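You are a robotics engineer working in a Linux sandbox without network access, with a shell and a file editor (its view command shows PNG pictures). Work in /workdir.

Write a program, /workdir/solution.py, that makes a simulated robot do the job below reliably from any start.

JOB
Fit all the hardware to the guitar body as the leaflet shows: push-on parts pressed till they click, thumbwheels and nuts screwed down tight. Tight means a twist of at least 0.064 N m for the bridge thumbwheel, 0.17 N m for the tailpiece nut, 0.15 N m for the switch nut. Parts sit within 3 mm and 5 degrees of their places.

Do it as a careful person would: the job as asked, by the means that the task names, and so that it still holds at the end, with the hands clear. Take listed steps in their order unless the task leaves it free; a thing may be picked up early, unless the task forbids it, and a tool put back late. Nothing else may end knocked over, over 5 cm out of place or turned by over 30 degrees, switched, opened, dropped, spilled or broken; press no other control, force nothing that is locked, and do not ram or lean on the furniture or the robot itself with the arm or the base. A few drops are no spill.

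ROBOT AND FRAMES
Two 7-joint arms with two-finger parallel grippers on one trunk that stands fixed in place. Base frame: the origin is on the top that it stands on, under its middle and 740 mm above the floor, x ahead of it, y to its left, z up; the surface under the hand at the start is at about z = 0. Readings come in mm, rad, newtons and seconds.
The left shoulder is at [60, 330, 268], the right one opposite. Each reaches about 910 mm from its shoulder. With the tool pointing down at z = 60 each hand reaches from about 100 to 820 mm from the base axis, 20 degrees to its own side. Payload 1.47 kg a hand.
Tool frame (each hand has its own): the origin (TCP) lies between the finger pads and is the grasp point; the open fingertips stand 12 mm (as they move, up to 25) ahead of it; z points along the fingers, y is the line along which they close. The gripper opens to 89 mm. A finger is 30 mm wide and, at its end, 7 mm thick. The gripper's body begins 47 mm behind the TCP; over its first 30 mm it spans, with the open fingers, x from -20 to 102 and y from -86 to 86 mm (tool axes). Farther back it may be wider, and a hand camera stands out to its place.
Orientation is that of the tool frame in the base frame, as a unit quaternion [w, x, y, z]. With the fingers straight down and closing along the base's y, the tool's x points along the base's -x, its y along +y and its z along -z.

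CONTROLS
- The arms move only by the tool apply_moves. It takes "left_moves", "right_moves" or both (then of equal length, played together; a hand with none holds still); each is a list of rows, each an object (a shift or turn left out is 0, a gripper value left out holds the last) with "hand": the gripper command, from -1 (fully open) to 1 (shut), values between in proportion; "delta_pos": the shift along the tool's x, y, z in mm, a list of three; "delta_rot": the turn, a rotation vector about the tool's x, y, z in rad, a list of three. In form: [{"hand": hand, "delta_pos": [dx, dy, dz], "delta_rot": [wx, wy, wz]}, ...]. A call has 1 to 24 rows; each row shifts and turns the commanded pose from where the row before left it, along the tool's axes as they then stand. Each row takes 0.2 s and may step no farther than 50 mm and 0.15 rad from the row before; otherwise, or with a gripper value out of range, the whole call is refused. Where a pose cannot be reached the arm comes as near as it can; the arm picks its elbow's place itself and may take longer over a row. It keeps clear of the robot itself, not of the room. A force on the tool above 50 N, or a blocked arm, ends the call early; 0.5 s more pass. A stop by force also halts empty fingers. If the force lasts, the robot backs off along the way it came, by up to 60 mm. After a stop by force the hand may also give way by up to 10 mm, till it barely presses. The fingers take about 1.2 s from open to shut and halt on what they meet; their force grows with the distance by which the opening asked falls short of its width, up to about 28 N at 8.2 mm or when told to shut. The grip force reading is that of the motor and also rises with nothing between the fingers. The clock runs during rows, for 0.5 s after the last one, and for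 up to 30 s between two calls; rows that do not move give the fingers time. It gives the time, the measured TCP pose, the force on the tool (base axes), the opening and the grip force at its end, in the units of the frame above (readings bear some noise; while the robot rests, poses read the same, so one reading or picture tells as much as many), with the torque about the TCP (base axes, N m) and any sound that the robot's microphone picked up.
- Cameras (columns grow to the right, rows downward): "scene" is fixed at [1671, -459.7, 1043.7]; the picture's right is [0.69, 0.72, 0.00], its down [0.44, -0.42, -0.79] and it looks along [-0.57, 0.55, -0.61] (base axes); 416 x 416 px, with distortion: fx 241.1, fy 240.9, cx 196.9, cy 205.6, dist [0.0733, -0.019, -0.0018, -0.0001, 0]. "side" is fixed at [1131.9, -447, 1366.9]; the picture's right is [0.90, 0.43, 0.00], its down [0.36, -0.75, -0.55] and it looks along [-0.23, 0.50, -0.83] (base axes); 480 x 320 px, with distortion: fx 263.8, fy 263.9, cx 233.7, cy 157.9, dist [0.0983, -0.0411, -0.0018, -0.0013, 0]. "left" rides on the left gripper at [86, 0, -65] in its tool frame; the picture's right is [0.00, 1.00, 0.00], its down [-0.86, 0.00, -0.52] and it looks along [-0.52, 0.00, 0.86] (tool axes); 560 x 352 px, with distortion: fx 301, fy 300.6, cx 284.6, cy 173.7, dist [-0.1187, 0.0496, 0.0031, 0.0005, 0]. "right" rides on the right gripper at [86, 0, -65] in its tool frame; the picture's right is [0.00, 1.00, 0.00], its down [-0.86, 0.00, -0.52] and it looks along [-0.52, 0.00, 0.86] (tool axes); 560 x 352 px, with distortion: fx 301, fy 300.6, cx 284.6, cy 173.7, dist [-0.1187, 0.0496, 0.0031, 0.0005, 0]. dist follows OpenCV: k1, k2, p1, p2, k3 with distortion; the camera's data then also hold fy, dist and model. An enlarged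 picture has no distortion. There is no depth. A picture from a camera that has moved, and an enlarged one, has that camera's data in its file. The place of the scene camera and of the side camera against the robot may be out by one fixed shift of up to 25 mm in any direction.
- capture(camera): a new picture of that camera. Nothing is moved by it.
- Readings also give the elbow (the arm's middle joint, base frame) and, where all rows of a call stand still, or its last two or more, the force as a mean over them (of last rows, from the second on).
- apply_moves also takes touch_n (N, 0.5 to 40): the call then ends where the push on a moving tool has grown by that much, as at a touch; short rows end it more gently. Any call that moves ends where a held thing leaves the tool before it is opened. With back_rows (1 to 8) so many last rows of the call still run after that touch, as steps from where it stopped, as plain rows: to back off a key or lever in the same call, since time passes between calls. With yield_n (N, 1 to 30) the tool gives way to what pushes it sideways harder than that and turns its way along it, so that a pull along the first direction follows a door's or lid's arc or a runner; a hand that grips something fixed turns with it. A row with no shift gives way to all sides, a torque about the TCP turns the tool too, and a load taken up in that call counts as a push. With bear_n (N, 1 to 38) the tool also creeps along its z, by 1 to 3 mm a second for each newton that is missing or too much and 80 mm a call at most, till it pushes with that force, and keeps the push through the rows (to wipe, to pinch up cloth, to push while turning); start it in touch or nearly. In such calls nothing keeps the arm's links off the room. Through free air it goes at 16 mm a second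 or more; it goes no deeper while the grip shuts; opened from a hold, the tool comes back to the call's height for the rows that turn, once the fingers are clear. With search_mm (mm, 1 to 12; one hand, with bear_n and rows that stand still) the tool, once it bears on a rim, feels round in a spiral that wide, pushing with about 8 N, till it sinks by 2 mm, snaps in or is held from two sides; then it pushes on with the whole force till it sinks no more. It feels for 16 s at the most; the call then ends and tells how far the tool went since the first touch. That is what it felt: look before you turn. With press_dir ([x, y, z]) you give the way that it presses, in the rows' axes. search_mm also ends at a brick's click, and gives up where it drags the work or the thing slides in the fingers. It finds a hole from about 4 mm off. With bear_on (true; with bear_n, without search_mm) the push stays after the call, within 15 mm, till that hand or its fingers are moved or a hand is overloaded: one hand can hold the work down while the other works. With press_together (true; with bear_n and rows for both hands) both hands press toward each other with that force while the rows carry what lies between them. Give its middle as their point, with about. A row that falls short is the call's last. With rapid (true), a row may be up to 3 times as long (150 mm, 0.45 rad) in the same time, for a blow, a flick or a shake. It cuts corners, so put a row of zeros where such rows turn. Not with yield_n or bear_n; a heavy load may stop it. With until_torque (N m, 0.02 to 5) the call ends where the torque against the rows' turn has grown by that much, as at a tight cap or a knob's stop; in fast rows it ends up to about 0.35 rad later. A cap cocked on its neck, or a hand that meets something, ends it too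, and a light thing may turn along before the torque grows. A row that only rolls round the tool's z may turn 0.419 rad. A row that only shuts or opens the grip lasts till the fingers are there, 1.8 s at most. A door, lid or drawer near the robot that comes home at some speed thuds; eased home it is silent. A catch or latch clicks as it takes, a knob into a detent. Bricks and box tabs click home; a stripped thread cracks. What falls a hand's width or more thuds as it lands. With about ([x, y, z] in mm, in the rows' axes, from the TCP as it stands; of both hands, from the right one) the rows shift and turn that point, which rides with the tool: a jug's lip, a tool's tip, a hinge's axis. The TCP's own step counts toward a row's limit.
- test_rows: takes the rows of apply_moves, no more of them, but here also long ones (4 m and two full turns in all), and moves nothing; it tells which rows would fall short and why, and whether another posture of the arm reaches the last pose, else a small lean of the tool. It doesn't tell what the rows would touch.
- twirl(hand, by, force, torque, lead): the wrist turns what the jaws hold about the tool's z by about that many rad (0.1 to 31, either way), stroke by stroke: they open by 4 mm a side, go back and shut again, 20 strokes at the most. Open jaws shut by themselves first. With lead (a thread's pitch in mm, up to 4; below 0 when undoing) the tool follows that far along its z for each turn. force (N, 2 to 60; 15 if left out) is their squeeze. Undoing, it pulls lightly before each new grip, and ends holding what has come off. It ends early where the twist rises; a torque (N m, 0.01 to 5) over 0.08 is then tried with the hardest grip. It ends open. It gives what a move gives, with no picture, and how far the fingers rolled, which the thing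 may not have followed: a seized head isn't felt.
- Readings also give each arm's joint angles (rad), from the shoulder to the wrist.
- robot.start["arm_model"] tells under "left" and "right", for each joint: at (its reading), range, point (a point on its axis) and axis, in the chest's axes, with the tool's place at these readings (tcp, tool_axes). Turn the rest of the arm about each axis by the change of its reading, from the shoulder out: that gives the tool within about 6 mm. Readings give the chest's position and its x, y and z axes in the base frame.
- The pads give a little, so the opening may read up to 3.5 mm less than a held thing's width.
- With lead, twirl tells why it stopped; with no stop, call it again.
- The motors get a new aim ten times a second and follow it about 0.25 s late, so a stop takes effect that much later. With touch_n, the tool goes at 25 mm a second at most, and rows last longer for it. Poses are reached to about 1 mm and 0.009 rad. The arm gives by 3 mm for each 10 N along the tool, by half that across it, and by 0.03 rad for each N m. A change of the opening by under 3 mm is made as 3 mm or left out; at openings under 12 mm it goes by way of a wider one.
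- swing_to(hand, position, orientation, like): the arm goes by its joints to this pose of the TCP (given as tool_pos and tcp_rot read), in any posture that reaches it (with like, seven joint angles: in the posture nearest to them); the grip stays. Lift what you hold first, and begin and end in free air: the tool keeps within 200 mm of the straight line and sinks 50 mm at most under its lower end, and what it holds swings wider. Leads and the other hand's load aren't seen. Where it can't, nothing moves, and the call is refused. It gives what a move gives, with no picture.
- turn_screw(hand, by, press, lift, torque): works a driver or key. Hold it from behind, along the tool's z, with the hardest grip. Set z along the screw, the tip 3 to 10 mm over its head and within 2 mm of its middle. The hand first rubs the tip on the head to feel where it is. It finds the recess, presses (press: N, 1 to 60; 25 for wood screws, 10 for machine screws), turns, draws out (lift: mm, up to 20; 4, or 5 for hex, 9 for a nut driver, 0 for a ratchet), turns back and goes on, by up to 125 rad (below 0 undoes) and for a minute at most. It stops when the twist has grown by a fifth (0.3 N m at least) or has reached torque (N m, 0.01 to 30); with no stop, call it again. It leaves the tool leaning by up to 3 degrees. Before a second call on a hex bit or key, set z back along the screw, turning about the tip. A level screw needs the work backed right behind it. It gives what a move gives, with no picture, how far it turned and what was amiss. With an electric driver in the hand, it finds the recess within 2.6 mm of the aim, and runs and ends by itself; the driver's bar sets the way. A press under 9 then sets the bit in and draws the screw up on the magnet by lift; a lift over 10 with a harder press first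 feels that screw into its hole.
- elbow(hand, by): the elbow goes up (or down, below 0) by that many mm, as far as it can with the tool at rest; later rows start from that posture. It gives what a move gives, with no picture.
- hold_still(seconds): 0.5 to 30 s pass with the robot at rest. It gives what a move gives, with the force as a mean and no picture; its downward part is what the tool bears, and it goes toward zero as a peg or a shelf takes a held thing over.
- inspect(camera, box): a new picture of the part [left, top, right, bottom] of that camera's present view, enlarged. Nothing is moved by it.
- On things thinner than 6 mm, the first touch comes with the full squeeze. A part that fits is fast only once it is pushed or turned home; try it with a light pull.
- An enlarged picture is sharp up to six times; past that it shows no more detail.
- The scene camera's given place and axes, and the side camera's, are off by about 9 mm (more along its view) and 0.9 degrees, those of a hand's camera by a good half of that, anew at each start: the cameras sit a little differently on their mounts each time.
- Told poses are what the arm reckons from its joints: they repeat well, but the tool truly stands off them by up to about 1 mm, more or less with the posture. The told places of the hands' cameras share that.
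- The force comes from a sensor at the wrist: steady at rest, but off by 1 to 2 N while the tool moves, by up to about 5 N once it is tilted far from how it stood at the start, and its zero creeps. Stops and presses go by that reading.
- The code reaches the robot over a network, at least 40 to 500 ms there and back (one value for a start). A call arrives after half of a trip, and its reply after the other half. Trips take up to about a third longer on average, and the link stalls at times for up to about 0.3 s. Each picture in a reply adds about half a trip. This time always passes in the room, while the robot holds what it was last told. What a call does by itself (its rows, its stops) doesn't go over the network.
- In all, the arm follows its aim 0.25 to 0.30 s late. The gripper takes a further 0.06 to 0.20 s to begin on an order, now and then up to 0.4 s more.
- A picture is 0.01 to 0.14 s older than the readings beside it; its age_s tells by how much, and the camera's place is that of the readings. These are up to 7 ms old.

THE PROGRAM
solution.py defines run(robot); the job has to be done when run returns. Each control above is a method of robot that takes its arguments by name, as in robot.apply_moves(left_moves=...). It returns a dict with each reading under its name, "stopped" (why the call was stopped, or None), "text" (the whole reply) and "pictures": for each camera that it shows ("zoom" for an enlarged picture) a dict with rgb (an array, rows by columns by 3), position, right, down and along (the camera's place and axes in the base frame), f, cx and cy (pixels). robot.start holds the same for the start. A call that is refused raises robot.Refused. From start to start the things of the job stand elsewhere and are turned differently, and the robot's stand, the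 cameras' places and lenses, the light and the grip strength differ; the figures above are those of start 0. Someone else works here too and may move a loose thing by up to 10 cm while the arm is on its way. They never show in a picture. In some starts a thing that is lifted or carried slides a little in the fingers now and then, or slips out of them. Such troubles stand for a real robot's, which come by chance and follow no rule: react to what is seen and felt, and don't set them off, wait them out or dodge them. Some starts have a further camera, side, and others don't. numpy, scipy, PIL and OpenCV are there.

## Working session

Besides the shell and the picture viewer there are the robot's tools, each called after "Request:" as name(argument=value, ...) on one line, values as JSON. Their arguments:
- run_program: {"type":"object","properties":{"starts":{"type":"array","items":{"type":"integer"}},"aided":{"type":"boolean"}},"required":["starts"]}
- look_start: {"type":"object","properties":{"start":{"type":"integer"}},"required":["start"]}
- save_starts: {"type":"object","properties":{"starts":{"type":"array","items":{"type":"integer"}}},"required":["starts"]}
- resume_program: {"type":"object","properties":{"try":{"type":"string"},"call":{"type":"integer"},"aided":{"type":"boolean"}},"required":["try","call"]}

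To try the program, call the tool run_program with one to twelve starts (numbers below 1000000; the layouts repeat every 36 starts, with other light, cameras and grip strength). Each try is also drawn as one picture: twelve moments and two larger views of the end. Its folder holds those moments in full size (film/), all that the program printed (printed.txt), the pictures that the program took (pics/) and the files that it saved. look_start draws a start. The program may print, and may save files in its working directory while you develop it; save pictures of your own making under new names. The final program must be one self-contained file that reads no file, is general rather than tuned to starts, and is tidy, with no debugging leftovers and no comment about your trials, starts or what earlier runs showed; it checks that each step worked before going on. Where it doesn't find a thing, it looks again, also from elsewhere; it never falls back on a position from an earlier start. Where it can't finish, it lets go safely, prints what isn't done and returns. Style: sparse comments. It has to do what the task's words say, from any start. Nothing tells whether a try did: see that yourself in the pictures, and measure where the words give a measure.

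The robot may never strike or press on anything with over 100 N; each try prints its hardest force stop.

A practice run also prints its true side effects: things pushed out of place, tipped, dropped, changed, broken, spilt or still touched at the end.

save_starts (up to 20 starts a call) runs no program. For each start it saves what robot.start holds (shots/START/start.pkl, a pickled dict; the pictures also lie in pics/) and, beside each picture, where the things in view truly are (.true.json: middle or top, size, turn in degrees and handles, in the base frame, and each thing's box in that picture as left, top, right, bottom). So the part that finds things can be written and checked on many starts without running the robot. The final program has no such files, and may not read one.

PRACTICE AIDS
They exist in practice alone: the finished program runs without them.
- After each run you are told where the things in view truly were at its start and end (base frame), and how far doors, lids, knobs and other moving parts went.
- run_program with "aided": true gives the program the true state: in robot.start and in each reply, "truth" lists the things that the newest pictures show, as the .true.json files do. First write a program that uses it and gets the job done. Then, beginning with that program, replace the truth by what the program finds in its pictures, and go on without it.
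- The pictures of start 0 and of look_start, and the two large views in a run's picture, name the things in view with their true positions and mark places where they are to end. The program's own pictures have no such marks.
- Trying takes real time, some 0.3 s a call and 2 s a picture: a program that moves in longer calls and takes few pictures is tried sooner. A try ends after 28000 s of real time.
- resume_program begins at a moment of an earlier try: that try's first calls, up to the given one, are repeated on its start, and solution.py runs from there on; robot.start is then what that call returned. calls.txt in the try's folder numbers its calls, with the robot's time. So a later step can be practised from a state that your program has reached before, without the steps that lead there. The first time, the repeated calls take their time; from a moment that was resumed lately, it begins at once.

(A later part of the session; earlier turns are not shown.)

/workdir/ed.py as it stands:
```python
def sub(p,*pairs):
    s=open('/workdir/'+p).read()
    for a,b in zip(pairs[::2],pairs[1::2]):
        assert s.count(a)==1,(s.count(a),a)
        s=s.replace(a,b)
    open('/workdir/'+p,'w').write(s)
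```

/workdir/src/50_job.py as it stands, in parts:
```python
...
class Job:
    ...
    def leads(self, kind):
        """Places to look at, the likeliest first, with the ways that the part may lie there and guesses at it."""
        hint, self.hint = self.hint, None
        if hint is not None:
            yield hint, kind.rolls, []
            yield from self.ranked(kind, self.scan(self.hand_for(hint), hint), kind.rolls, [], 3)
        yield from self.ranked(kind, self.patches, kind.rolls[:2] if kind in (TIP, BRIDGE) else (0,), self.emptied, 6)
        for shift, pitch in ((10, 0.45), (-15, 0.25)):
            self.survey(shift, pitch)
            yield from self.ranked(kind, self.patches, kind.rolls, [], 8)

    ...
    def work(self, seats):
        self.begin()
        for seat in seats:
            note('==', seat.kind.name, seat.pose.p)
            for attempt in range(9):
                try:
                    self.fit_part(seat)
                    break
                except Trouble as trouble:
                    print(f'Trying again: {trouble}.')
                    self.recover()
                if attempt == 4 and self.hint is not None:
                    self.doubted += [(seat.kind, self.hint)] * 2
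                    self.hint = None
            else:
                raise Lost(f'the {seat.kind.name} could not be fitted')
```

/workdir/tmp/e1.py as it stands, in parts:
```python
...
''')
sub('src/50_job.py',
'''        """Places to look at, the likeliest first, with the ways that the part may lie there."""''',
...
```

```bash
cd /workdir && cat src/30_models.py src/40_finding.py
```

```text
# ---------------------------------------------------------------- the guitar and its hardware (mm)

TOP = 42.
BODY = curve([176, 35.3, 164.4, 37.1, 157.9, 43.3, 159.4, 51.3, 166.4, 59.2, 184.4, 66, 200.5, 75, 208.7, 83.4,
              207, 93.3, 196.6, 105.7, 180.1, 116.2, 159.1, 124.5, 136.4, 127.2, 110, 125.1, 83.6, 119.2, 60.5, 111.5,
              37.4, 109.1, 17.6, 111.2, -2.2, 117.5, -22.1, 127.9, -45, 139.3, -71.5, 147.6, -101.2, 151.7,
              -129.1, 147.2, -151.8, 137.1, -171.6, 120.3, -188.2, 95.9, -200.3, 68.1, -206.8, 36.8, -209.3, 3.7,
              -210.1, -32.7, -205.9, -64.1, -197.6, -90.7, -183.3, -116.2, -161.9, -136.7, -138.3, -150.2,
              -114.4, -153.8, -88, -150.1, -65.2, -142.4, -45.8, -131.4, -25.7, -120.2, -2.2, -113.2, 20.9, -111.6,
              44, -113.6, 66.9, -118.7, 93.4, -122.8, 119.9, -122.4, 142.8, -119.3, 156.9, -113, 165, -104.7,
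              166.7, -95.4, 160.1, -88.1, 147.9, -76.5, 137.9, -66.7, 133.6, -58.4, 136.4, -49.1, 143, -40.8,
              151.2, -36.7, 162.8, -35.5, 176, -35.7], 420, closed=False)
PLATE = curve([-43.9, 20.7, -49.9, 20, -54.7, 16.4, -59, 12.7, -59.7, 7.4, -57.4, 1.2, -52.6, -3.7, -47.6, -6.3,
               -29.5, -12.9, -9, -19.5, 10.4, -25.1, 26.2, -29.5, 39.8, -31.9, 51.6, -32.3, 64, -31.3, 72.9, -28.8,
               76.9, -25.3, 79, -19.7, 78.8, -14.1, 76.1, -6.3, 70.4, 2.8, 62.8, 11.9, 57, 16.7, 50.1, 19.5,
               42.1, 20.7], 80, closed=False)
CAVITIES, POTS = (-26, 68), ((-158, -82), (-132, -121), (-100, -87), (-72, -122))
SWITCH = (128, 90)
GUITAR = Shape(
    [lathe((2.35, 43), (2.35, 61.7), (1.45, 63.1), at=(-76, v)) for v in (37, -37)]
    + [lathe((2.9, 43), (2.9, 63.5), (1.8, 65.2), at=(-124, v)) for v in (41, -41)]
    + [lathe((3, 44), (3, 54.3), (2, 55.8), at=pot) for pot in POTS]
    + [lathe((2.5, 50), (2.5, 55.6), (1.6, 57), at=(u, -78)) for u in (12, 92)]
    + [lathe((5.5, 44), (5.5, 52), at=SWITCH), lathe((3.6, 52), (3.6, 58), at=SWITCH),
       lathe((2, 58), (2, 68.8), (1.27, 70), at=SWITCH)],
    [raised(oblong(w, h, at=(u, 0)), z) for u in CAVITIES for w, h, z in ((40.5, 72, 41.55), (6.8, 20.8, 26.4))]
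    + [raised(circle(1.85, (u, v), 8), 26.4) for u in (120, 162) for v in (18, -18)],
    [raised(BODY, 40.73)], step=2.)


def bulk():
    """Points all over the guitar's top, its sides and its posts."""
    grid = np.mgrid[-210:210:4., -155:155:4.].reshape(2, -1).T
    top = [(u, v) for u, v in grid if cv2.pointPolygonTest(BODY.astype(np.float32), (u, v), False) > 0
           and all(abs(u - cavity) > 20 or abs(v) > 36 for cavity in CAVITIES) and (u < 105 or abs(v) > 28)]
    return np.r_[raised(top, TOP - 3), prism(BODY, 10, 25), GUITAR.P[GUITAR.P[:, 2] > TOP]]


SOLID = bulk()


def bores(r, height, *places):
    """The two mouths of holes that go right through."""
    return [raised(circle(r, (x, 0))[::way], z) for x in places for z, way in ((height, 1), (0, -1))]


def row(length, y, z):
    return np.array([[x, y, z] for x in np.linspace(-length / 2, length / 2, 9)])


class Kind:
    """A sort of part. Its frame has the origin under its middle, z up and x along its length.

    The fingers close across `width` with their tips at the height `hold`; `skin` is where its colour shows."""

    def __init__(self, name, colour, solids, loops, skin, width, hold, period=0., faces_up=2):
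        self.name, self.colour, self.skin, self.width, self.hold, self.period = name, colour, skin, width, hold, period
        self.rolls = (0, math.pi / 2, math.pi)[:faces_up]
        self.shape = Shape(solids, loops, step=2. if period else 1.)
        self.points = np.concatenate(solids)
        self.planes = faces(self.points)
        self.base, self.height = solids[0][:, 2].max(), self.points[:, 2].max()
        self.radius = np.linalg.norm(self.points[:, :2], axis=1).max()
        self.middle = self.height / 2 * Z

    def resting(self, roll):
        """Its pose on a level top when rolled about its x."""
        R = turn(roll * X)
        return Pose([0, -(R @ self.middle)[1], -(self.points @ R[2]).min()], R)

    def bottom(self, pose):
        return pose(self.points)[:, 2].min()

    def likeness(self, views, pose):
        """How well the colour at that place suits it, from 0 to 1."""
        def seen_in(view):
            r, g, b = view.colours(pose(self.skin)).T + 4
            tint = np.array([np.median(r + g + b) / 3 / view.grey, np.percentile(g / r, 25), np.median((g - b) / r)])
            return math.exp(-(((tint - tint.clip(*np.transpose(self.colour))) / [0.15, 0.07, 0.08]) ** 2).sum())

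        # Glare spoils single views of metal and of black, and makes them look like cream or orange.
        return (np.mean if self.colour in (CREAM, ORANGE) else max)([seen_in(view) for view in views])


def rim(r, z):
    return raised(circle(r + 0.01), z + 0.01)


def knob(name, colour):
    body = lathe((10.95, 0), (11, 15.1), (10.85, 15.5), (10.5, 15.8), (7.4, 17.5), (3.9, 18.6), (0.3, 19))
    return Kind(name, colour, [body], [rim(3.3, 0)[::-1]], np.r_[rim(7.5, 13), rim(4, 15)], 22.7, 3.6, faces_up=3)


def pickup(name, colour):
    bobbins = [prism(oblong(70, 18.7, 9.35, (0, y)), 21, 27.3) for y in (9.5, -9.5)]
    poles = [raised(circle(2.55, (x, y), 8), 27.4) for x in range(-25, 26, 10) for y in (9.45, -9.45)]
    return Kind(name, colour, [prism(oblong(68, 36), 0, 21)] + bobbins, poles,
                np.concatenate([row(50, y, 27) for y in (-15.5, -3.5, 3.5, 15.5)]), 38.1, 18, math.pi)


# Colours, as bounds on the lightness against the surroundings, on green / red and on (green - blue) / red.
BLACK, DARK = [(0, .45), (.65, 9), (-9, .25)], [(0, 1.), (.65, 9), (-9, .13)]
CREAM, CHROME = [(1.2, 9), (.8, 9), (-9, .25)], [(.6, 9), (.75, 9), (-9, .15)]
BRASS, ORANGE = [(.5, 9), (.68, 1.4), (-9, 9)], [(.3, 9), (.42, .62), (.3, 9)]
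RED, MAROON, ANY = [(0, 9), (0, .4), (-9, .2)], [(0, 9), (0, .75), (-9, .12)], [(-9, 9)] * 3

WHEEL = Kind('thumbwheel', BRASS, [lathe((11.1, 0), (10.75, 7.5))], bores(2.8, 7.5, 0), rim(7, 7.4), 22.5, 2)
NUT = Kind('tailpiece nut', CHROME, [lathe((11.05, 0), (11.2, 9.9), (9, 13.1), (4.6, 15.2), (0.3, 16))],
           [rim(9, 13.1), rim(3.3, 0)[::-1]], np.r_[rim(7, 13), rim(4, 14)], 22.7, 2.5, faces_up=3)
COLLAR = Kind('switch nut', DARK, [lathe((12.15, 0), (12.2, 7.9))], bores(6.05, 7.9, 0), rim(9, 7.8), 24.3, 2.3)
WASHER = Kind('switch washer', CREAM, [lathe((17.4, 0), (17.4, 2))], bores(6.1, 2, 0), rim(13, 2), 34.8, -3, faces_up=1)
TIP = Kind('switch tip', RED, [lathe((5.3, 0), (6.2, 2.7), (6.2, 15.2), (4.45, 19.1), (0.3, 19.4))],
           [rim(2.4, 0)[::-1]], np.r_[rim(2.5, 7), rim(2.5, 13)], 12.2, 8, faces_up=3)
HOLDER = Kind('holder', DARK, [lathe((9.9, 0), (9.9, 4.3))], bores(6.5, 4.3, 0), rim(8.2, 4), 20, 1)
TAILPIECE = Kind('tailpiece', DARK, [prism(oblong(103.1, 18.4, 8.8), 0, 13.3)], bores(4.1, 13.3, -41, 41),
                 row(64, 0, 12), 18.7, 3.6, math.pi)
SADDLES = [prism(oblong(8.5, 6.5, at=(x, 0)), 10.2, 14.6) for x in np.linspace(-26, 26, 6)]
BRIDGE = Kind('bridge', ANY, [prism(oblong(89.3, 13.6, 5.3), 0, 10.2)] + SADDLES,
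              bores(3.1, 10.2, -37, 37) + [raised(oblong(61, 9.3), 10.21)], row(60, 0, 6), 13.9, 3, math.pi)
RING = Kind('pickup ring', CREAM, [prism(oblong(91.7, 49.9, 3.3), 0, 7.75)],
            [raised(oblong(71.4, 39.5), 7.75), raised(oblong(71.4, 39.5)[::-1], 0)],
            raised(oblong(82, 44.7, 4), 7.5), 49.9, 2, math.pi, faces_up=1)
GUARD = Kind('pickguard', MAROON, [prism(PLATE, 0, 3.7)], bores(3.15, 3.7, -40, 40),
             np.r_[row(90, 10, 3), row(60, -6, 3) + 20 * X], 53, -5, 2 * math.pi, faces_up=1)
BLACK_KNOB, ORANGE_KNOB = knob('black knob', BLACK), knob('orange knob', ORANGE)
BLACK_PICKUP, CREAM_PICKUP = pickup('black pickup', DARK), pickup('cream pickup', CREAM)
LOOKALIKES = ((WHEEL, NUT, COLLAR, BLACK_KNOB, ORANGE_KNOB, HOLDER), (TAILPIECE, BRIDGE), (BLACK_PICKUP, CREAM_PICKUP))
LARGE = (TAILPIECE, BRIDGE, RING, GUARD, BLACK_PICKUP, CREAM_PICKUP)


class Seat:
    """A part's place on the guitar, and the heights of its underside where it meets its post,
    where it comes to rest on it and where it is home."""

    def __init__(self, kind, at, meets, rests, home, torque=0., clicks=False):
        self.kind, self.torque, self.clicks = kind, torque, clicks
        self.meets, self.rests, self.home = meets, rests, home
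        self.pose = flat(*at, home, math.pi / 2 if kind.period == math.pi else 0)


LEAFLET = ([Seat(WHEEL, (-76, v), 63.1, 45.7, 42.6, torque=0.09) for v in (37, -37)]
           + [Seat(TAILPIECE, (-124, 0), 65.2, 42.4, 42.4)]
           + [Seat(NUT, (-124, v), 65.2, 60.3, 55.5, torque=0.22) for v in (41, -41)]
           + [Seat(BRIDGE, (-76, 0), 63.1, 51.2, 51.2)]
           + [Seat(kind, (u, 0), TOP, 27.5, 26.3, clicks=True)
              for kind, u in zip((CREAM_PICKUP, BLACK_PICKUP), CAVITIES)]
           + [Seat(RING, (u, 0), 53.6, 43.3, 41.9, clicks=True) for u in CAVITIES]
           + [Seat(GUARD, (52, -78), 57, 52, 50, clicks=True), Seat(WASHER, SWITCH, 70, 53, 42.2),
              Seat(COLLAR, SWITCH, 70, 50.4, 44.3, torque=0.2), Seat(TIP, SWITCH, 70, 67, 60.3, clicks=True)]
           + [Seat(kind, pot, 55.8, 47, 44.6, clicks=True)
              for kind, pot in zip([BLACK_KNOB] * 2 + [ORANGE_KNOB] * 2, POTS)])


# ---------------------------------------------------------------- finding things

PEG = 18
BENCH_LEVELS = (0, 8, PEG)  # the table, the boards and their pegs
GUITAR_LEVELS = (26, TOP, 50)  # the cavities' floors, the top and the parts on it


def rough_guitar(views):
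    """Where the guitar's outline best encloses what is blue-green in the views."""
    cell, votes, best = 4., [], (-1.,)
    x, y = np.meshgrid(np.arange(200, 860, cell), np.arange(-500, 500, cell))
    grid = np.dstack([x, y, np.full_like(x, TOP)])
    for view in views:
        seen = view.shows(grid.reshape(-1, 3)).reshape(x.shape)
        r, g, b = np.moveaxis(view.colours(grid) + 10, -1, 0)
        teal = np.log((g + b) / r)
        low, high = np.percentile(teal[seen], [30, 97])
        votes.append(seen * np.clip(4 * (teal - low) / (high - low) - 1.5, -1, 1))
    votes = np.mean(votes, 0).astype(np.float32)
    for yaw in np.arange(0, 2 * math.pi, 0.05):
        outline = flat(0, 0, 0, yaw)(raised(BODY, 0))[:, :2] / cell + 60
        mask = cv2.fillPoly(np.zeros((121, 121), np.float32), [outline.round().astype(np.int32)], 1)
        score = cv2.filter2D(votes, -1, 2 * mask - cv2.dilate(mask, np.ones((13, 13))), borderType=cv2.BORDER_CONSTANT)
        best = max(best, (score.max(), x.flat[score.argmax()], y.flat[score.argmax()], 0., yaw))
    return flat(*best[1:])


def calibrate(hand, centre):
    """Finds how the camera truly sits on the hand, from the guitar seen all round and from the fingers.

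    Returns the guitar's pose, or None if the pictures don't show it."""
    def mount(x):
        pose = Pose().nudged(x)
        return Pose(pose.p, pose.R * [1, 1, 1 - x[6] / 100])

    views, ends, outward = [], [], hand.azimuth(centre) + math.pi
    hand.white = np.ones(3)
    for spin, pitch, away in ((-2.4, 0, 300), (-1.2, 0, 270), (0, 0.45, 340), (2.4, 0.15, 280), (1.2, 0.3, 240)):
        hand.travel(hand.facing(centre, down(outward + spin, pitch), away))
        views.append(hand.look())
    guess = rough_guitar(views)
    sights = [(v, GUITAR, lambda x, v=v, i=i: (guess.nudged(x[:6] + x[13 + 6 * i:19 + 6 * i]), v.told @ mount(x[6:])))
              for i, v in enumerate(views)]
    spread = [15, 15, 0, 0, 0, 5] + [8, 8, 8, 1.5, 1.5, 1.5]
    x, support = fit(sights, np.zeros(43), spread + [0] * 31, (24, 16, 10, 6, 3))
    if support.mean() < 0.6:
        return None
    hand.mount = mount(x[6:])
    hand.travel(hand.eased(Pose(guess([0, -35, 220]), down(outward, 0.3))))
    for width in (20, 45, 89):
        hand.open_to(width)
        shape = finger_ends(hand.width)
        view = hand.zoom(hand.pose(shape.P))
        ends.append((view, shape, lambda x, v=view, tool=hand.pose: (tool, v.told @ mount(x[6:]))))
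        view.covers = []
    x, _ = fit(sights + ends, x, spread + [1] + [0.5, 0.5, 0.5, 0.1, 0.1, 0.1] * 5, (16, 10, 5, 3, 3))
    hand.mount, guitar = mount(x[6:]), guess.nudged(x[:6])
    beside = guitar(raised(BODY[np.abs(BODY[:, 0]) < 130] * [1, 1.25], 0))
    grey = np.concatenate([v.colours(beside[v.shows(beside)]) for v in views if v.shows(beside).any()]) + 1
    hand.white = np.median(grey / grey.mean(1, keepdims=True), 0)
    return guitar


class Chart:
    """A picture laid out on one level, with its edges sorted into eight directions."""

    CELL = 1.25

    def __init__(self, view, centre, half, z):
        self.view, self.z = view, z
        n = math.ceil(half / self.CELL)
        steps = np.arange(-n, n + 1) * self.CELL
        self.corner = np.array(centre[:2]) + steps[0]
        self.grid = np.stack([*np.meshgrid(steps + centre[0], steps + centre[1]), np.full((len(steps),) * 2, z)], -1)
        self.seen = view.shows(self.grid.reshape(-1, 3)).reshape(self.grid.shape[:2])
        smooth = cv2.GaussianBlur(view.rgb, (0, 0), max(0.3, 0.4 * view.scale(np.r_[centre[:2], z])))
        rgb = view.pixels(view.project(self.grid), smooth)
        light = np.sqrt(rgb.mean(2) / 100 + 0.25)
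        gx, gy = cv2.Sobel(rgb, -1, 1, 0) / 4, cv2.Sobel(rgb, -1, 0, 1) / 4
        xx, yy, xy = (gx * gx).sum(2), (gy * gy).sum(2), (gx * gy).sum(2)
        self.edges = (xx + yy) / (xx + yy + (20 * light) ** 2) * self.seen
        across = np.arctan2(2 * xy, xx - yy) / 2
        self.layers = np.array([cv2.GaussianBlur(self.edges * (np.cos(across - k * math.pi / 8) ** 8 - 0.27) / 0.73,
                                                 (0, 0), 0.8) for k in range(8)], np.float32)

    def cast(self, points):
        """The cells in which these points appear."""
        eye = self.view.camera.p
        level = eye + (points - eye) * (self.z - eye[2]) / (points[..., 2:] - eye[2])
        return (level[..., :2] - self.corner) / self.CELL

    def match(self, shape, pose, reach):
        """How well the shape's edges match, lengthwise and crosswise, for each shift of up to `reach` cells."""
        index = shape.visible(pose.inverse()(self.view.camera.p))
        weight = np.cumsum(shape.weight[index])
        index = index[np.searchsorted(weight, (np.arange(64) + 0.5) / 64 * weight[-1])]
        at = self.cast(pose(shape.P[index]))
        dx, dy = (self.cast(pose(shape.P[index] + 0.1 * shape.T[index])) - at).T
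        layer = np.round(np.arctan2(dx, -dy) / math.pi * 8).astype(int) % 8
        windows = np.lib.stride_tricks.sliding_window_view(self.layers, (2 * reach + 1,) * 2, (1, 2))
        j, i = (at.round().astype(int) - reach).clip(0, windows.shape[1] - 1).T
        tangents = unit(np.c_[dx, dy])
        shares = (np.linalg.eigh(tangents.T @ tangents)[1].T @ tangents.T) ** 2
        shares /= shares.sum(1, keepdims=True)
        return np.sqrt(np.tensordot(shares.astype(np.float32), windows[layer, i, j], 1).clip(0).prod(0))


def matches(kind, view, centre, radius, rolls):
    """The poses round `centre`, on its level, in which the part's edges show best."""
    chart = Chart(view, centre, radius + kind.radius + kind.height + 5, centre[2] + kind.height / 2)
    reach, found = math.ceil(radius / Chart.CELL), []
    for roll in rolls:
        rest = kind.resting(roll)
        period, least, count = (2 * math.pi, 0.13, 12) if lying(rest) else (kind.period, 0.2, 3)
        yaws = np.linspace(0, period, max(1, math.ceil(period * max(kind.radius, 20) / 4.5)), endpoint=False)
        scores = np.array([chart.match(kind.shape, flat(*centre, yaw) @ rest, reach) for yaw in yaws])
        rivals = ndimage.maximum_filter1d(scores, 9, axis=0, mode='wrap') if lying(rest) else scores.max(0)[None]
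        peaks = (scores == ndimage.maximum_filter(rivals, (1, 11, 11))) & (scores > least)
        for k, i, j in np.argwhere(peaks)[np.argsort(-scores[peaks])[:count]]:
            found.append(flat(*(centre + np.array([j - reach, i - reach, 0]) * Chart.CELL), yaws[k]) @ rest)
    return found


def candidates(kind, view, centre, radius, rolls, guesses=()):
    """Likely poses of the part round `centre` or at the guesses, each with its merit by shape and colour."""
    found, guesses = [], [align(kind.shape, [view], guess, [3, 3, 0, 0, 0, 0], (24, 12))[0] for guess in guesses]
    for pose in matches(kind, view, centre, radius, rolls) + guesses:
        pose, support = align(kind.shape, [view], pose, [3, 3, 5, 0, 0, 0 if is_round(kind, pose) else 5], (6, 4, 3))
        support *= math.sqrt(view.share(kind.shape, pose))
        found.append((support * (0.3 + 0.7 * kind.likeness([view], pose)), pose))
    return sorted(found, key=lambda f: -f[0])


class Patch:
    """A square of one level in a picture, and what seems to lie there."""

    def __init__(self, view, centre):
        self.view, self.centre, self.found = view, centre, {}

    def candidates(self, kind, rolls=(0,)):
        if (kind, rolls) not in self.found:
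            self.found[kind, rolls] = candidates(kind, self.view, self.centre, 58, rolls)
        return self.found[kind, rolls]


def sightings(kind, patches, rolls):
    """Merit, pose and eye of each sighting; the merit is less where it is a piece of a larger part."""
    large = [(merit, patch.view, pose.inverse(), other.planes) for other in LARGE if other.radius > 1.3 * kind.radius
             for patch in patches for merit, pose in patch.candidates(other) if merit > 0.65]
    for patch in patches:
        eye = patch.view.camera.p
        for merit, pose in patch.candidates(kind, rolls):
            middle = pose(kind.middle)
            piece = any(hidden(back([2 * middle - eye]), back(eye), planes)[0]
                        for better, view, back, planes in large if better > merit + 0.03 and view is patch.view)
            yield merit - 0.3 * piece - 0.1 * (not upright(pose)), pose, eye


def slid(kind, pose, eye, level):
    """The pose, moved along the line of sight till the part rests on that level."""
    ray = pose(kind.middle) - eye
    return pose.shifted(ray * (level - kind.bottom(pose)) / ray[2])


def upright(pose):
    return pose.R[2, 2] > 0.8


def lying(pose):
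    return abs(pose.R[2, 2]) < 0.8


def is_round(kind, pose):
    return not kind.period and not lying(pose)


def settle(kind, views, guess, levels):
    """The best fit in two views, for a guess from the first, whatever the part lies or leans on."""
    core = kind.base / 2 * Z
    eye, middle, axes = views[0].camera.p, guess(core), turn(heading(guess.R[:, 0]) * Z)
    starts, spread = [(level, np.zeros(3)) for level in levels], [3, 3, 2, 0, 0, 0]
    if kind.period:
        broad = kind.width > 30
        leans = [0.06 * i * Y for i in range(1, 6)] + [0.18 * X] * broad
        starts += [(levels[0], way * lean) for way in (1, -1) for lean in leans]
        spread[3:] = 6 * broad, 6, 6
    elif lying(guess):
        spread[3:] = 3, 0, 15
    elif not upright(guess):
        starts += [(level, lean) for level in levels for lean in raised(circle(0.27, n=5), 0)]
        spread[3:] = 10, 10, 0
    if lying(guess):
        starts += [(level, math.pi * Z) for level in levels]
    fits = []
    for level, spin in starts:
        R = turn(axes @ spin) @ guess.R
        z = level - ((kind.points - core) @ R[2]).min()
        at = eye + (middle - eye) * (z - eye[2]) / (middle - eye)[2]
        pose, _ = align(kind.shape, views, Pose(at - R @ core, R), spread, axes=axes)
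        # The arm errs a little differently at each view.
        fits.append((pose, np.mean([align(kind.shape, [view], pose, [1, 1, 0, 0, 0, 0], (6, 3))[1] for view in views])))
    pose, support = max(fits, key=lambda f: f[1] - 0.03 * (slant(f[0], guess) > 0.06))
    level = min(levels, key=lambda z: abs(z - kind.bottom(pose)))
    rolling = lying(guess) and not kind.period
    if slant(pose, guess) < (0.3 if rolling else 0.06) and abs(level - kind.bottom(pose)) < 3.5:
        R = turn(np.cross(pose.R @ guess.R[2], Z)) @ pose.R
        pose = Pose(pose(kind.middle) - R @ kind.middle, R)
        pose = pose.shifted((level - kind.bottom(pose)) * Z)
        pose, _ = align(kind.shape, views[1:], pose, [3, 3, 0, 0, 0, spread[5]])
    return pose, support


def slant(a, b):
    """The angle between what points up in a part at two poses."""
    return math.acos(min(1., a.R[2] @ b.R[2]))


def alike(a, b):
    """Whether two poses that were seen from above differ in little but their height."""
    return apart(Pose(a.p * [1, 1, 0], a.R), Pose(b.p * [1, 1, 0], b.R)) < 15


def lookalikes(kind):
    return [other for group in LOOKALIKES if kind in group for other in group if other is not kind]


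def identify(kind, views, guesses, levels):
    """The part's pose if both views bear it out, better than any of its lookalikes; else None."""
    def merit(kind, guess):
        pose, support = settle(kind, views, guess, levels)
        support *= math.sqrt(max(view.share(kind.shape, pose) for view in views))
        return support * (0.55 + 0.45 * kind.likeness(views, pose)), pose

    own, pose = max((merit(kind, guess) for guess in guesses), key=lambda f: f[0] + 0.05 * upright(f[1]))
    others = [merit(k, flat(*pose(kind.middle) - k.middle, heading(pose.R[:, 0])))[0] for k in lookalikes(kind)]
    note('identify', kind.name, round(own, 2), np.round(others, 2), pose(kind.middle), 'tilt', round(slant(pose, Pose()), 2))
    faint = kind is NUT and upright(pose)  # its sides mirror what it stands on
    return pose if own > max([0.52 if faint else 0.62] + others) else None


def washer_near(view, kind, pose):
    """The poses of the washer if it is by this part: it lies high on its peg and may overhang it."""
    found = candidates(WASHER, view, np.r_[pose.p[:2], PEG], kind.radius + 22, (0,))
    return [Pose([*washer.p[:2], PEG]) for merit, washer in found[:1] if merit > 0.7 and kind is not WASHER]
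```

```bash
cd /workdir && python3 - <<'E'
from ed import sub
sub('src/50_job.py', "for shift, pitch in ((10, 0.45), (-15, 0.25)):", "for shift, pitch in ((10, 0.45), (-15, 0.25), (25, 0.1)):")
sub('src/50_job.py', "for attempt in range(9):", "for attempt in range(14):")
sub('src/50_job.py', "if attempt == 4 and self.hint is not None:", "if attempt % 5 == 4 and self.hint is not None:")
E
./mk.sh && awk 'length>120' solution.py && wc solution.py && ./mk.sh '' && cat dev/main.py && cat src/10_vision.py
```

```text
 1493  9221 73143 solution.py

import traceback
_Job, _run = Job, run
class Job(_Job):
    def __init__(s, robot):
        _Job.__init__(s, robot); HANDS.update({h.name: h for h in s.hands})
    def work(s, seats):
        _Job.work(s, [seats[i] for i in ONLY] if ONLY else seats)
def run(robot):
    spy = Spy(robot, VERBOSE)
    try: _run(spy)
    except Exception: print(traceback.format_exc())
    finally: dump()
import copy
import math

import cv2
import numpy as np
from scipy import ndimage
from scipy.interpolate import CubicSpline
from scipy.optimize import least_squares
from scipy.spatial import ConvexHull
from scipy.spatial.transform import Rotation

X, Y, Z = np.eye(3)


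# ---------------------------------------------------------------- geometry

def turn(vector):
    return cv2.Rodrigues(np.asarray(vector, float))[0]


def turn_vector(R):
    return Rotation.from_matrix(R).as_rotvec()


def unit(v):
    v = np.asarray(v, float)
    return v / np.maximum(np.linalg.norm(v, axis=-1, keepdims=True), 1e-9)


def wrap(angle, period=2 * math.pi):
    return (angle + period / 2) % period - period / 2


def heading(v):
    return math.atan2(v[1], v[0])


def distance(a, b):
    return float(np.linalg.norm(np.subtract(a, b)))


class Pose:
    def __init__(self, p=(0, 0, 0), R=np.eye(3)):
        self.p, self.R = np.array(p, float), np.array(R, float)

    def __call__(self, points):
        return np.asarray(points, float) @ self.R.T + self.p

    def __matmul__(self, other):
        return Pose(self(other.p), self.R @ other.R)

    def inverse(self):
        return Pose(-self.p @ self.R, self.R.T)

    def shifted(self, by):
        return Pose(self.p + by, self.R)

    def nudged(self, x):
        """Shifted by x[:3] mm and turned by x[3:] hundredths of a radian."""
        return Pose(self.p + x[:3], turn(np.asarray(x[3:6]) / 100) @ self.R)


def flat(x, y, z=0., yaw=0.):
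    return Pose([x, y, z], turn(yaw * Z))


def circle(r, at=(0, 0), n=28):
    a = np.arange(n) * 2 * math.pi / n
    return np.c_[np.cos(a), np.sin(a)] * r + at


def oblong(w, h, r=0., at=(0, 0)):
    corners = np.array([[1, 1], [-1, 1], [-1, -1], [1, -1]]) * [w / 2 - r, h / 2 - r]
    if not r:
        return corners + at
    a = np.linspace(0, math.pi / 2, 6) + np.arange(4)[:, None] * math.pi / 2
    points = (corners[:, None] + r * np.stack([np.cos(a), np.sin(a)], -1)).reshape(-1, 2)
    return points[np.linalg.norm(points - np.roll(points, 1, 0), axis=1) > 1e-6] + at


def curve(knots, n, closed=True):
    knots = np.reshape(knots, (-1, 2)).astype(float)
    if closed:
        knots = np.r_[knots, knots[:1]]
    s = np.r_[0, np.cumsum(np.linalg.norm(np.diff(knots, axis=0), axis=1))]
    spline = CubicSpline(s, knots, bc_type='periodic' if closed else 'natural')
    return spline(np.linspace(0, s[-1], n, endpoint=not closed))


def raised(outline, z):
    return np.c_[outline, np.full(len(outline), float(z))]


def prism(outline, low, high):
    return np.r_[raised(outline, low), raised(outline, high)]


def lathe(*profile, at=(0, 0)):
    return np.concatenate([raised(circle(r, at), z) for r, z in profile])


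def faces(points):
    return np.unique(ConvexHull(points).equations.round(6), axis=0)


def hidden(points, eye, planes, margin=-0.05):
    """Whether the convex body with these planes stands between the points and the eye."""
    start = points @ planes[:, :3].T + planes[:, 3] - margin
    slope = (eye - points) @ planes[:, :3].T
    t = -start / np.where(np.abs(slope) < 1e-9, 1e-9, slope)
    return np.where(slope < 0, t, 0).max(1).clip(0) < np.where(slope >= 0, t, 1).min(1).clip(None, 1)


class Shape:
    """The edges of convex solids and of lines drawn on faces, as points with tangents."""

    def __init__(self, solids=(), loops=(), rims=(), step=1.5, keep=None):
        self.planes, edges = [], []
        for points in solids:
            hull = ConvexHull(points)
            normal = hull.equations[:, :3]
            self.planes.append(faces(points))
            for i, corners in enumerate(hull.simplices):
                for k, j in enumerate(hull.neighbors[i]):
                    bend = normal[i] @ normal[j]
                    if j > i and bend < 0.9999:
                        edges.append((*points[np.delete(corners, k)], normal[i], normal[j], bend < 0.87, 1))
        for loop in loops:
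            normal = unit(np.cross(loop - loop[0], np.roll(loop, -1, 0) - loop[0]).sum(0))
            weight = 2 if np.ptp(loop, axis=0).max() < 20 else 1
            edges += [(a, b, normal, normal, True, weight) for a, b in zip(loop, np.roll(loop, -1, 0))]
        for rim in rims:
            edges += [(a, b, Z, unit(np.cross(b - a, Z)), False, 1) for a, b in zip(rim, rim[1:])]
        rows = []
        for a, b, n1, n2, sharp, weight in edges:
            length = distance(a, b)
            n = max(1, round(length / step))
            for s in (np.arange(n) + 0.5) / n:
                rows.append(np.r_[a + s * (b - a), (b - a) / length, n1, n2, sharp, weight * min(1, length / step)])
        rows = np.array([r for r in rows if keep is None or keep(r[:3])])
        self.P, self.T, self.N1, self.N2 = np.split(rows[:, :12], 4, axis=1)
        self.sharp, self.weight = rows[:, 12] > 0, rows[:, 13]

    def visible(self, eye):
        f1, f2 = (((eye - self.P) * n).sum(1) > 0 for n in (self.N1, self.N2))
        index = np.flatnonzero(np.where(self.sharp, f1 | f2, f1 ^ f2))
        for planes in self.planes:
            index = index[~hidden(self.P[index], eye, planes)]
        return index


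# ---------------------------------------------------------------- pictures

class View:
    """A picture; `mount` is the camera's true pose in the frame that the robot tells for it."""

    def __init__(self, picture, mount=Pose(), covers=(), white=1.):
        u, _, vt = np.linalg.svd(np.array([picture[k] for k in ('right', 'down', 'along')], float).T)
        self.told = Pose(picture['position'], u @ vt)
        self.camera = self.told @ mount
        self.rgb = cv2.GaussianBlur((picture['rgb'] / white).astype(np.float32), (0, 0), 0.8)
        self.f = np.array([picture['f'], picture.get('fy', picture['f'])])
        self.c = np.array([picture['cx'], picture['cy']])
        self.k = np.array(picture.get('dist', np.zeros(5)), float)
        self.size = np.array(self.rgb.shape[1::-1])
        self.grey = np.median(self.rgb[::4, ::4].mean(2))
        self.covers = list(covers)

    def project(self, points, camera=None):
        camera = camera or self.camera
        d = (np.asarray(points, float) - camera.p) @ camera.R
        xy = d[..., :2] / np.maximum(d[..., 2:], 1.)
        if self.k.any():
            x, y = np.moveaxis(xy.clip(-2, 2), -1, 0)
            k1, k2, p1, p2, k3 = self.k
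            r2 = x * x + y * y
            g = 1 + r2 * (k1 + r2 * (k2 + r2 * k3))
            xy = np.stack([x * g + 2 * p1 * x * y + p2 * (r2 + 2 * x * x),
                           y * g + p1 * (r2 + 2 * y * y) + 2 * p2 * x * y], -1)
        return xy * self.f + self.c

    def pixels(self, uv, image=None):
        image = self.rgb if image is None else image
        grid = np.asarray(uv, np.float32).reshape(len(uv), -1, 2)
        values = cv2.remap(image, grid, None, cv2.INTER_LINEAR, borderMode=cv2.BORDER_REPLICATE)
        return values.reshape(np.shape(uv)[:-1] + image.shape[2:])

    def colours(self, points):
        return self.pixels(self.project(points))

    def shows(self, points, border=3):
        uv = self.project(points)
        ok = ((uv > border) & (uv < self.size - 1 - border)).all(-1)
        for pose, planes, margin in self.covers:
            back = pose.inverse()
            ok[ok] = ~hidden(back(points[ok]), back(self.camera.p), planes, margin)
        return ok

    def share(self, shape, pose):
        """How much of the shape's edges is in plain view."""
        return self.shows(pose(shape.P[shape.visible(pose.inverse()(self.camera.p))])).mean()

    def scale(self, point):
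        """Pixels to the millimetre at that point."""
        return self.f[0] / max(20., (point - self.camera.p) @ self.camera.R[:, 2])


def edge_peaks(view, uv, normal, reach):
    """Offsets and strengths of the colour edges that cross each normal within `reach` pixels."""
    steps = np.arange(-reach - 2, reach + 3)
    along = normal[:, ::-1] * [1, -1]
    line = uv[:, None] + steps[:, None] * normal[:, None]
    profile = sum(view.pixels(line + s * along[:, None]) for s in (-1.5, 0, 1.5)) / 3
    g = np.linalg.norm(profile[:, 2:] - profile[:, :-2], axis=2) / np.sqrt(profile[:, 1:-1].mean(2) / 100 + 0.25)
    a, b, c = g[:, :-2], g[:, 1:-1], g[:, 2:]
    peak = (b > a) & (b >= c)
    offset = steps[2:-2] + np.where(peak, 0.5 * (a - c) / np.minimum(a - 2 * b + c, -1e-6), 0)
    return offset, peak * b ** 2 / (b ** 2 + 64) * np.sqrt(b / (b.max(1, keepdims=True) + 1e-6))


def backing(normal, weight, borne):
    """The share of the edges that a picture bears out; little if those all run one way, like a board's."""
    found, modelled = (normal.T * weight * borne) @ normal, (normal.T * weight) @ normal + np.eye(2) / 2
    return math.sqrt(max(0, np.linalg.det(found) / np.linalg.det(modelled)))


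def fit(sights, x0, spread, reaches):
    """Moves the parameters x till modelled edges lie on the pictures' edges.

    A sight is (view, shape, place), where place(x) gives the poses of the shape and of the
    camera. Returns x and, for each sight, the share of its edges that the picture bears out."""
    x, free = np.array(x0, float), np.flatnonzero(spread)
    prior = 1 / np.asarray(spread, float)[free] ** 2
    support = np.zeros(len(sights))
    for reach in reaches:
        blocks = []
        for number, (view, shape, place) in enumerate(sights):
            pose, view.camera = place(x)
            index = shape.visible(pose.inverse()(view.camera.p))
            index = index[view.shows(pose(shape.P[index]))]
            if len(index) < 5:
                continue
            P = shape.P[index]
            uv = view.project(pose(P))
            normal = unit(view.project(pose(P + 0.1 * shape.T[index])) - uv)[:, ::-1] * [1, -1]
            J = np.zeros((len(P), len(free)))
            for column, i in enumerate(free):
                moved, camera = place(x + 0.01 * (np.arange(len(x)) == i))
                J[:, column] = ((view.project(moved(P), camera) - uv) * normal).sum(1) / 0.01
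            peaks = edge_peaks(view, uv, normal, reach)
            blocks.append((J, *peaks, normal, shape.weight[index], np.full(len(P), number)))
        if not blocks:
            break
        J, offset, strength, normal, weight, owner = (np.concatenate(b) for b in zip(*blocks))
        dx = np.zeros(len(free))
        for sigma in np.geomspace(reach / 2, max(0.8, reach / 6), 6):
            w = strength * np.exp(-0.5 * ((offset - (J @ dx)[:, None]) / sigma) ** 2)
            total = w.sum(1)
            target = (w * offset).sum(1) / (total + 1e-12)
            w = weight * total / (total + 0.15) / (sigma ** 2 + 1)
            dx = np.linalg.solve(J.T @ (w[:, None] * J) + np.diag(prior),
                                 J.T @ (w * target) - prior * (x - x0)[free])
        x[free] += dx
        borne = (strength * np.exp(-0.5 * ((offset - (J @ dx)[:, None]) / 1.5) ** 2)).max(1)
        support = np.array([backing(normal[mine], weight[mine], borne[mine]) for mine in owner == np.c_[:len(sights)]])
    for view, _, place in sights:
        view.camera = place(x)[1]
    return x, support


def align(shape, views, pose, spread, reaches=(12, 6, 3), axes=np.eye(3)):
    """The pose near the given one that suits the views best, and the support for it.

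    `spread` tells how far it may shift along the axes and turn about them."""
    def moved(x):
        return pose.nudged(np.r_[axes @ x[:3], axes @ x[3:]])

    sights = [(v, shape, lambda x, camera=v.camera: (moved(x), camera)) for v in views]
    x, support = fit(sights, np.zeros(6), spread, reaches)
    return moved(x), float(support.mean())
```

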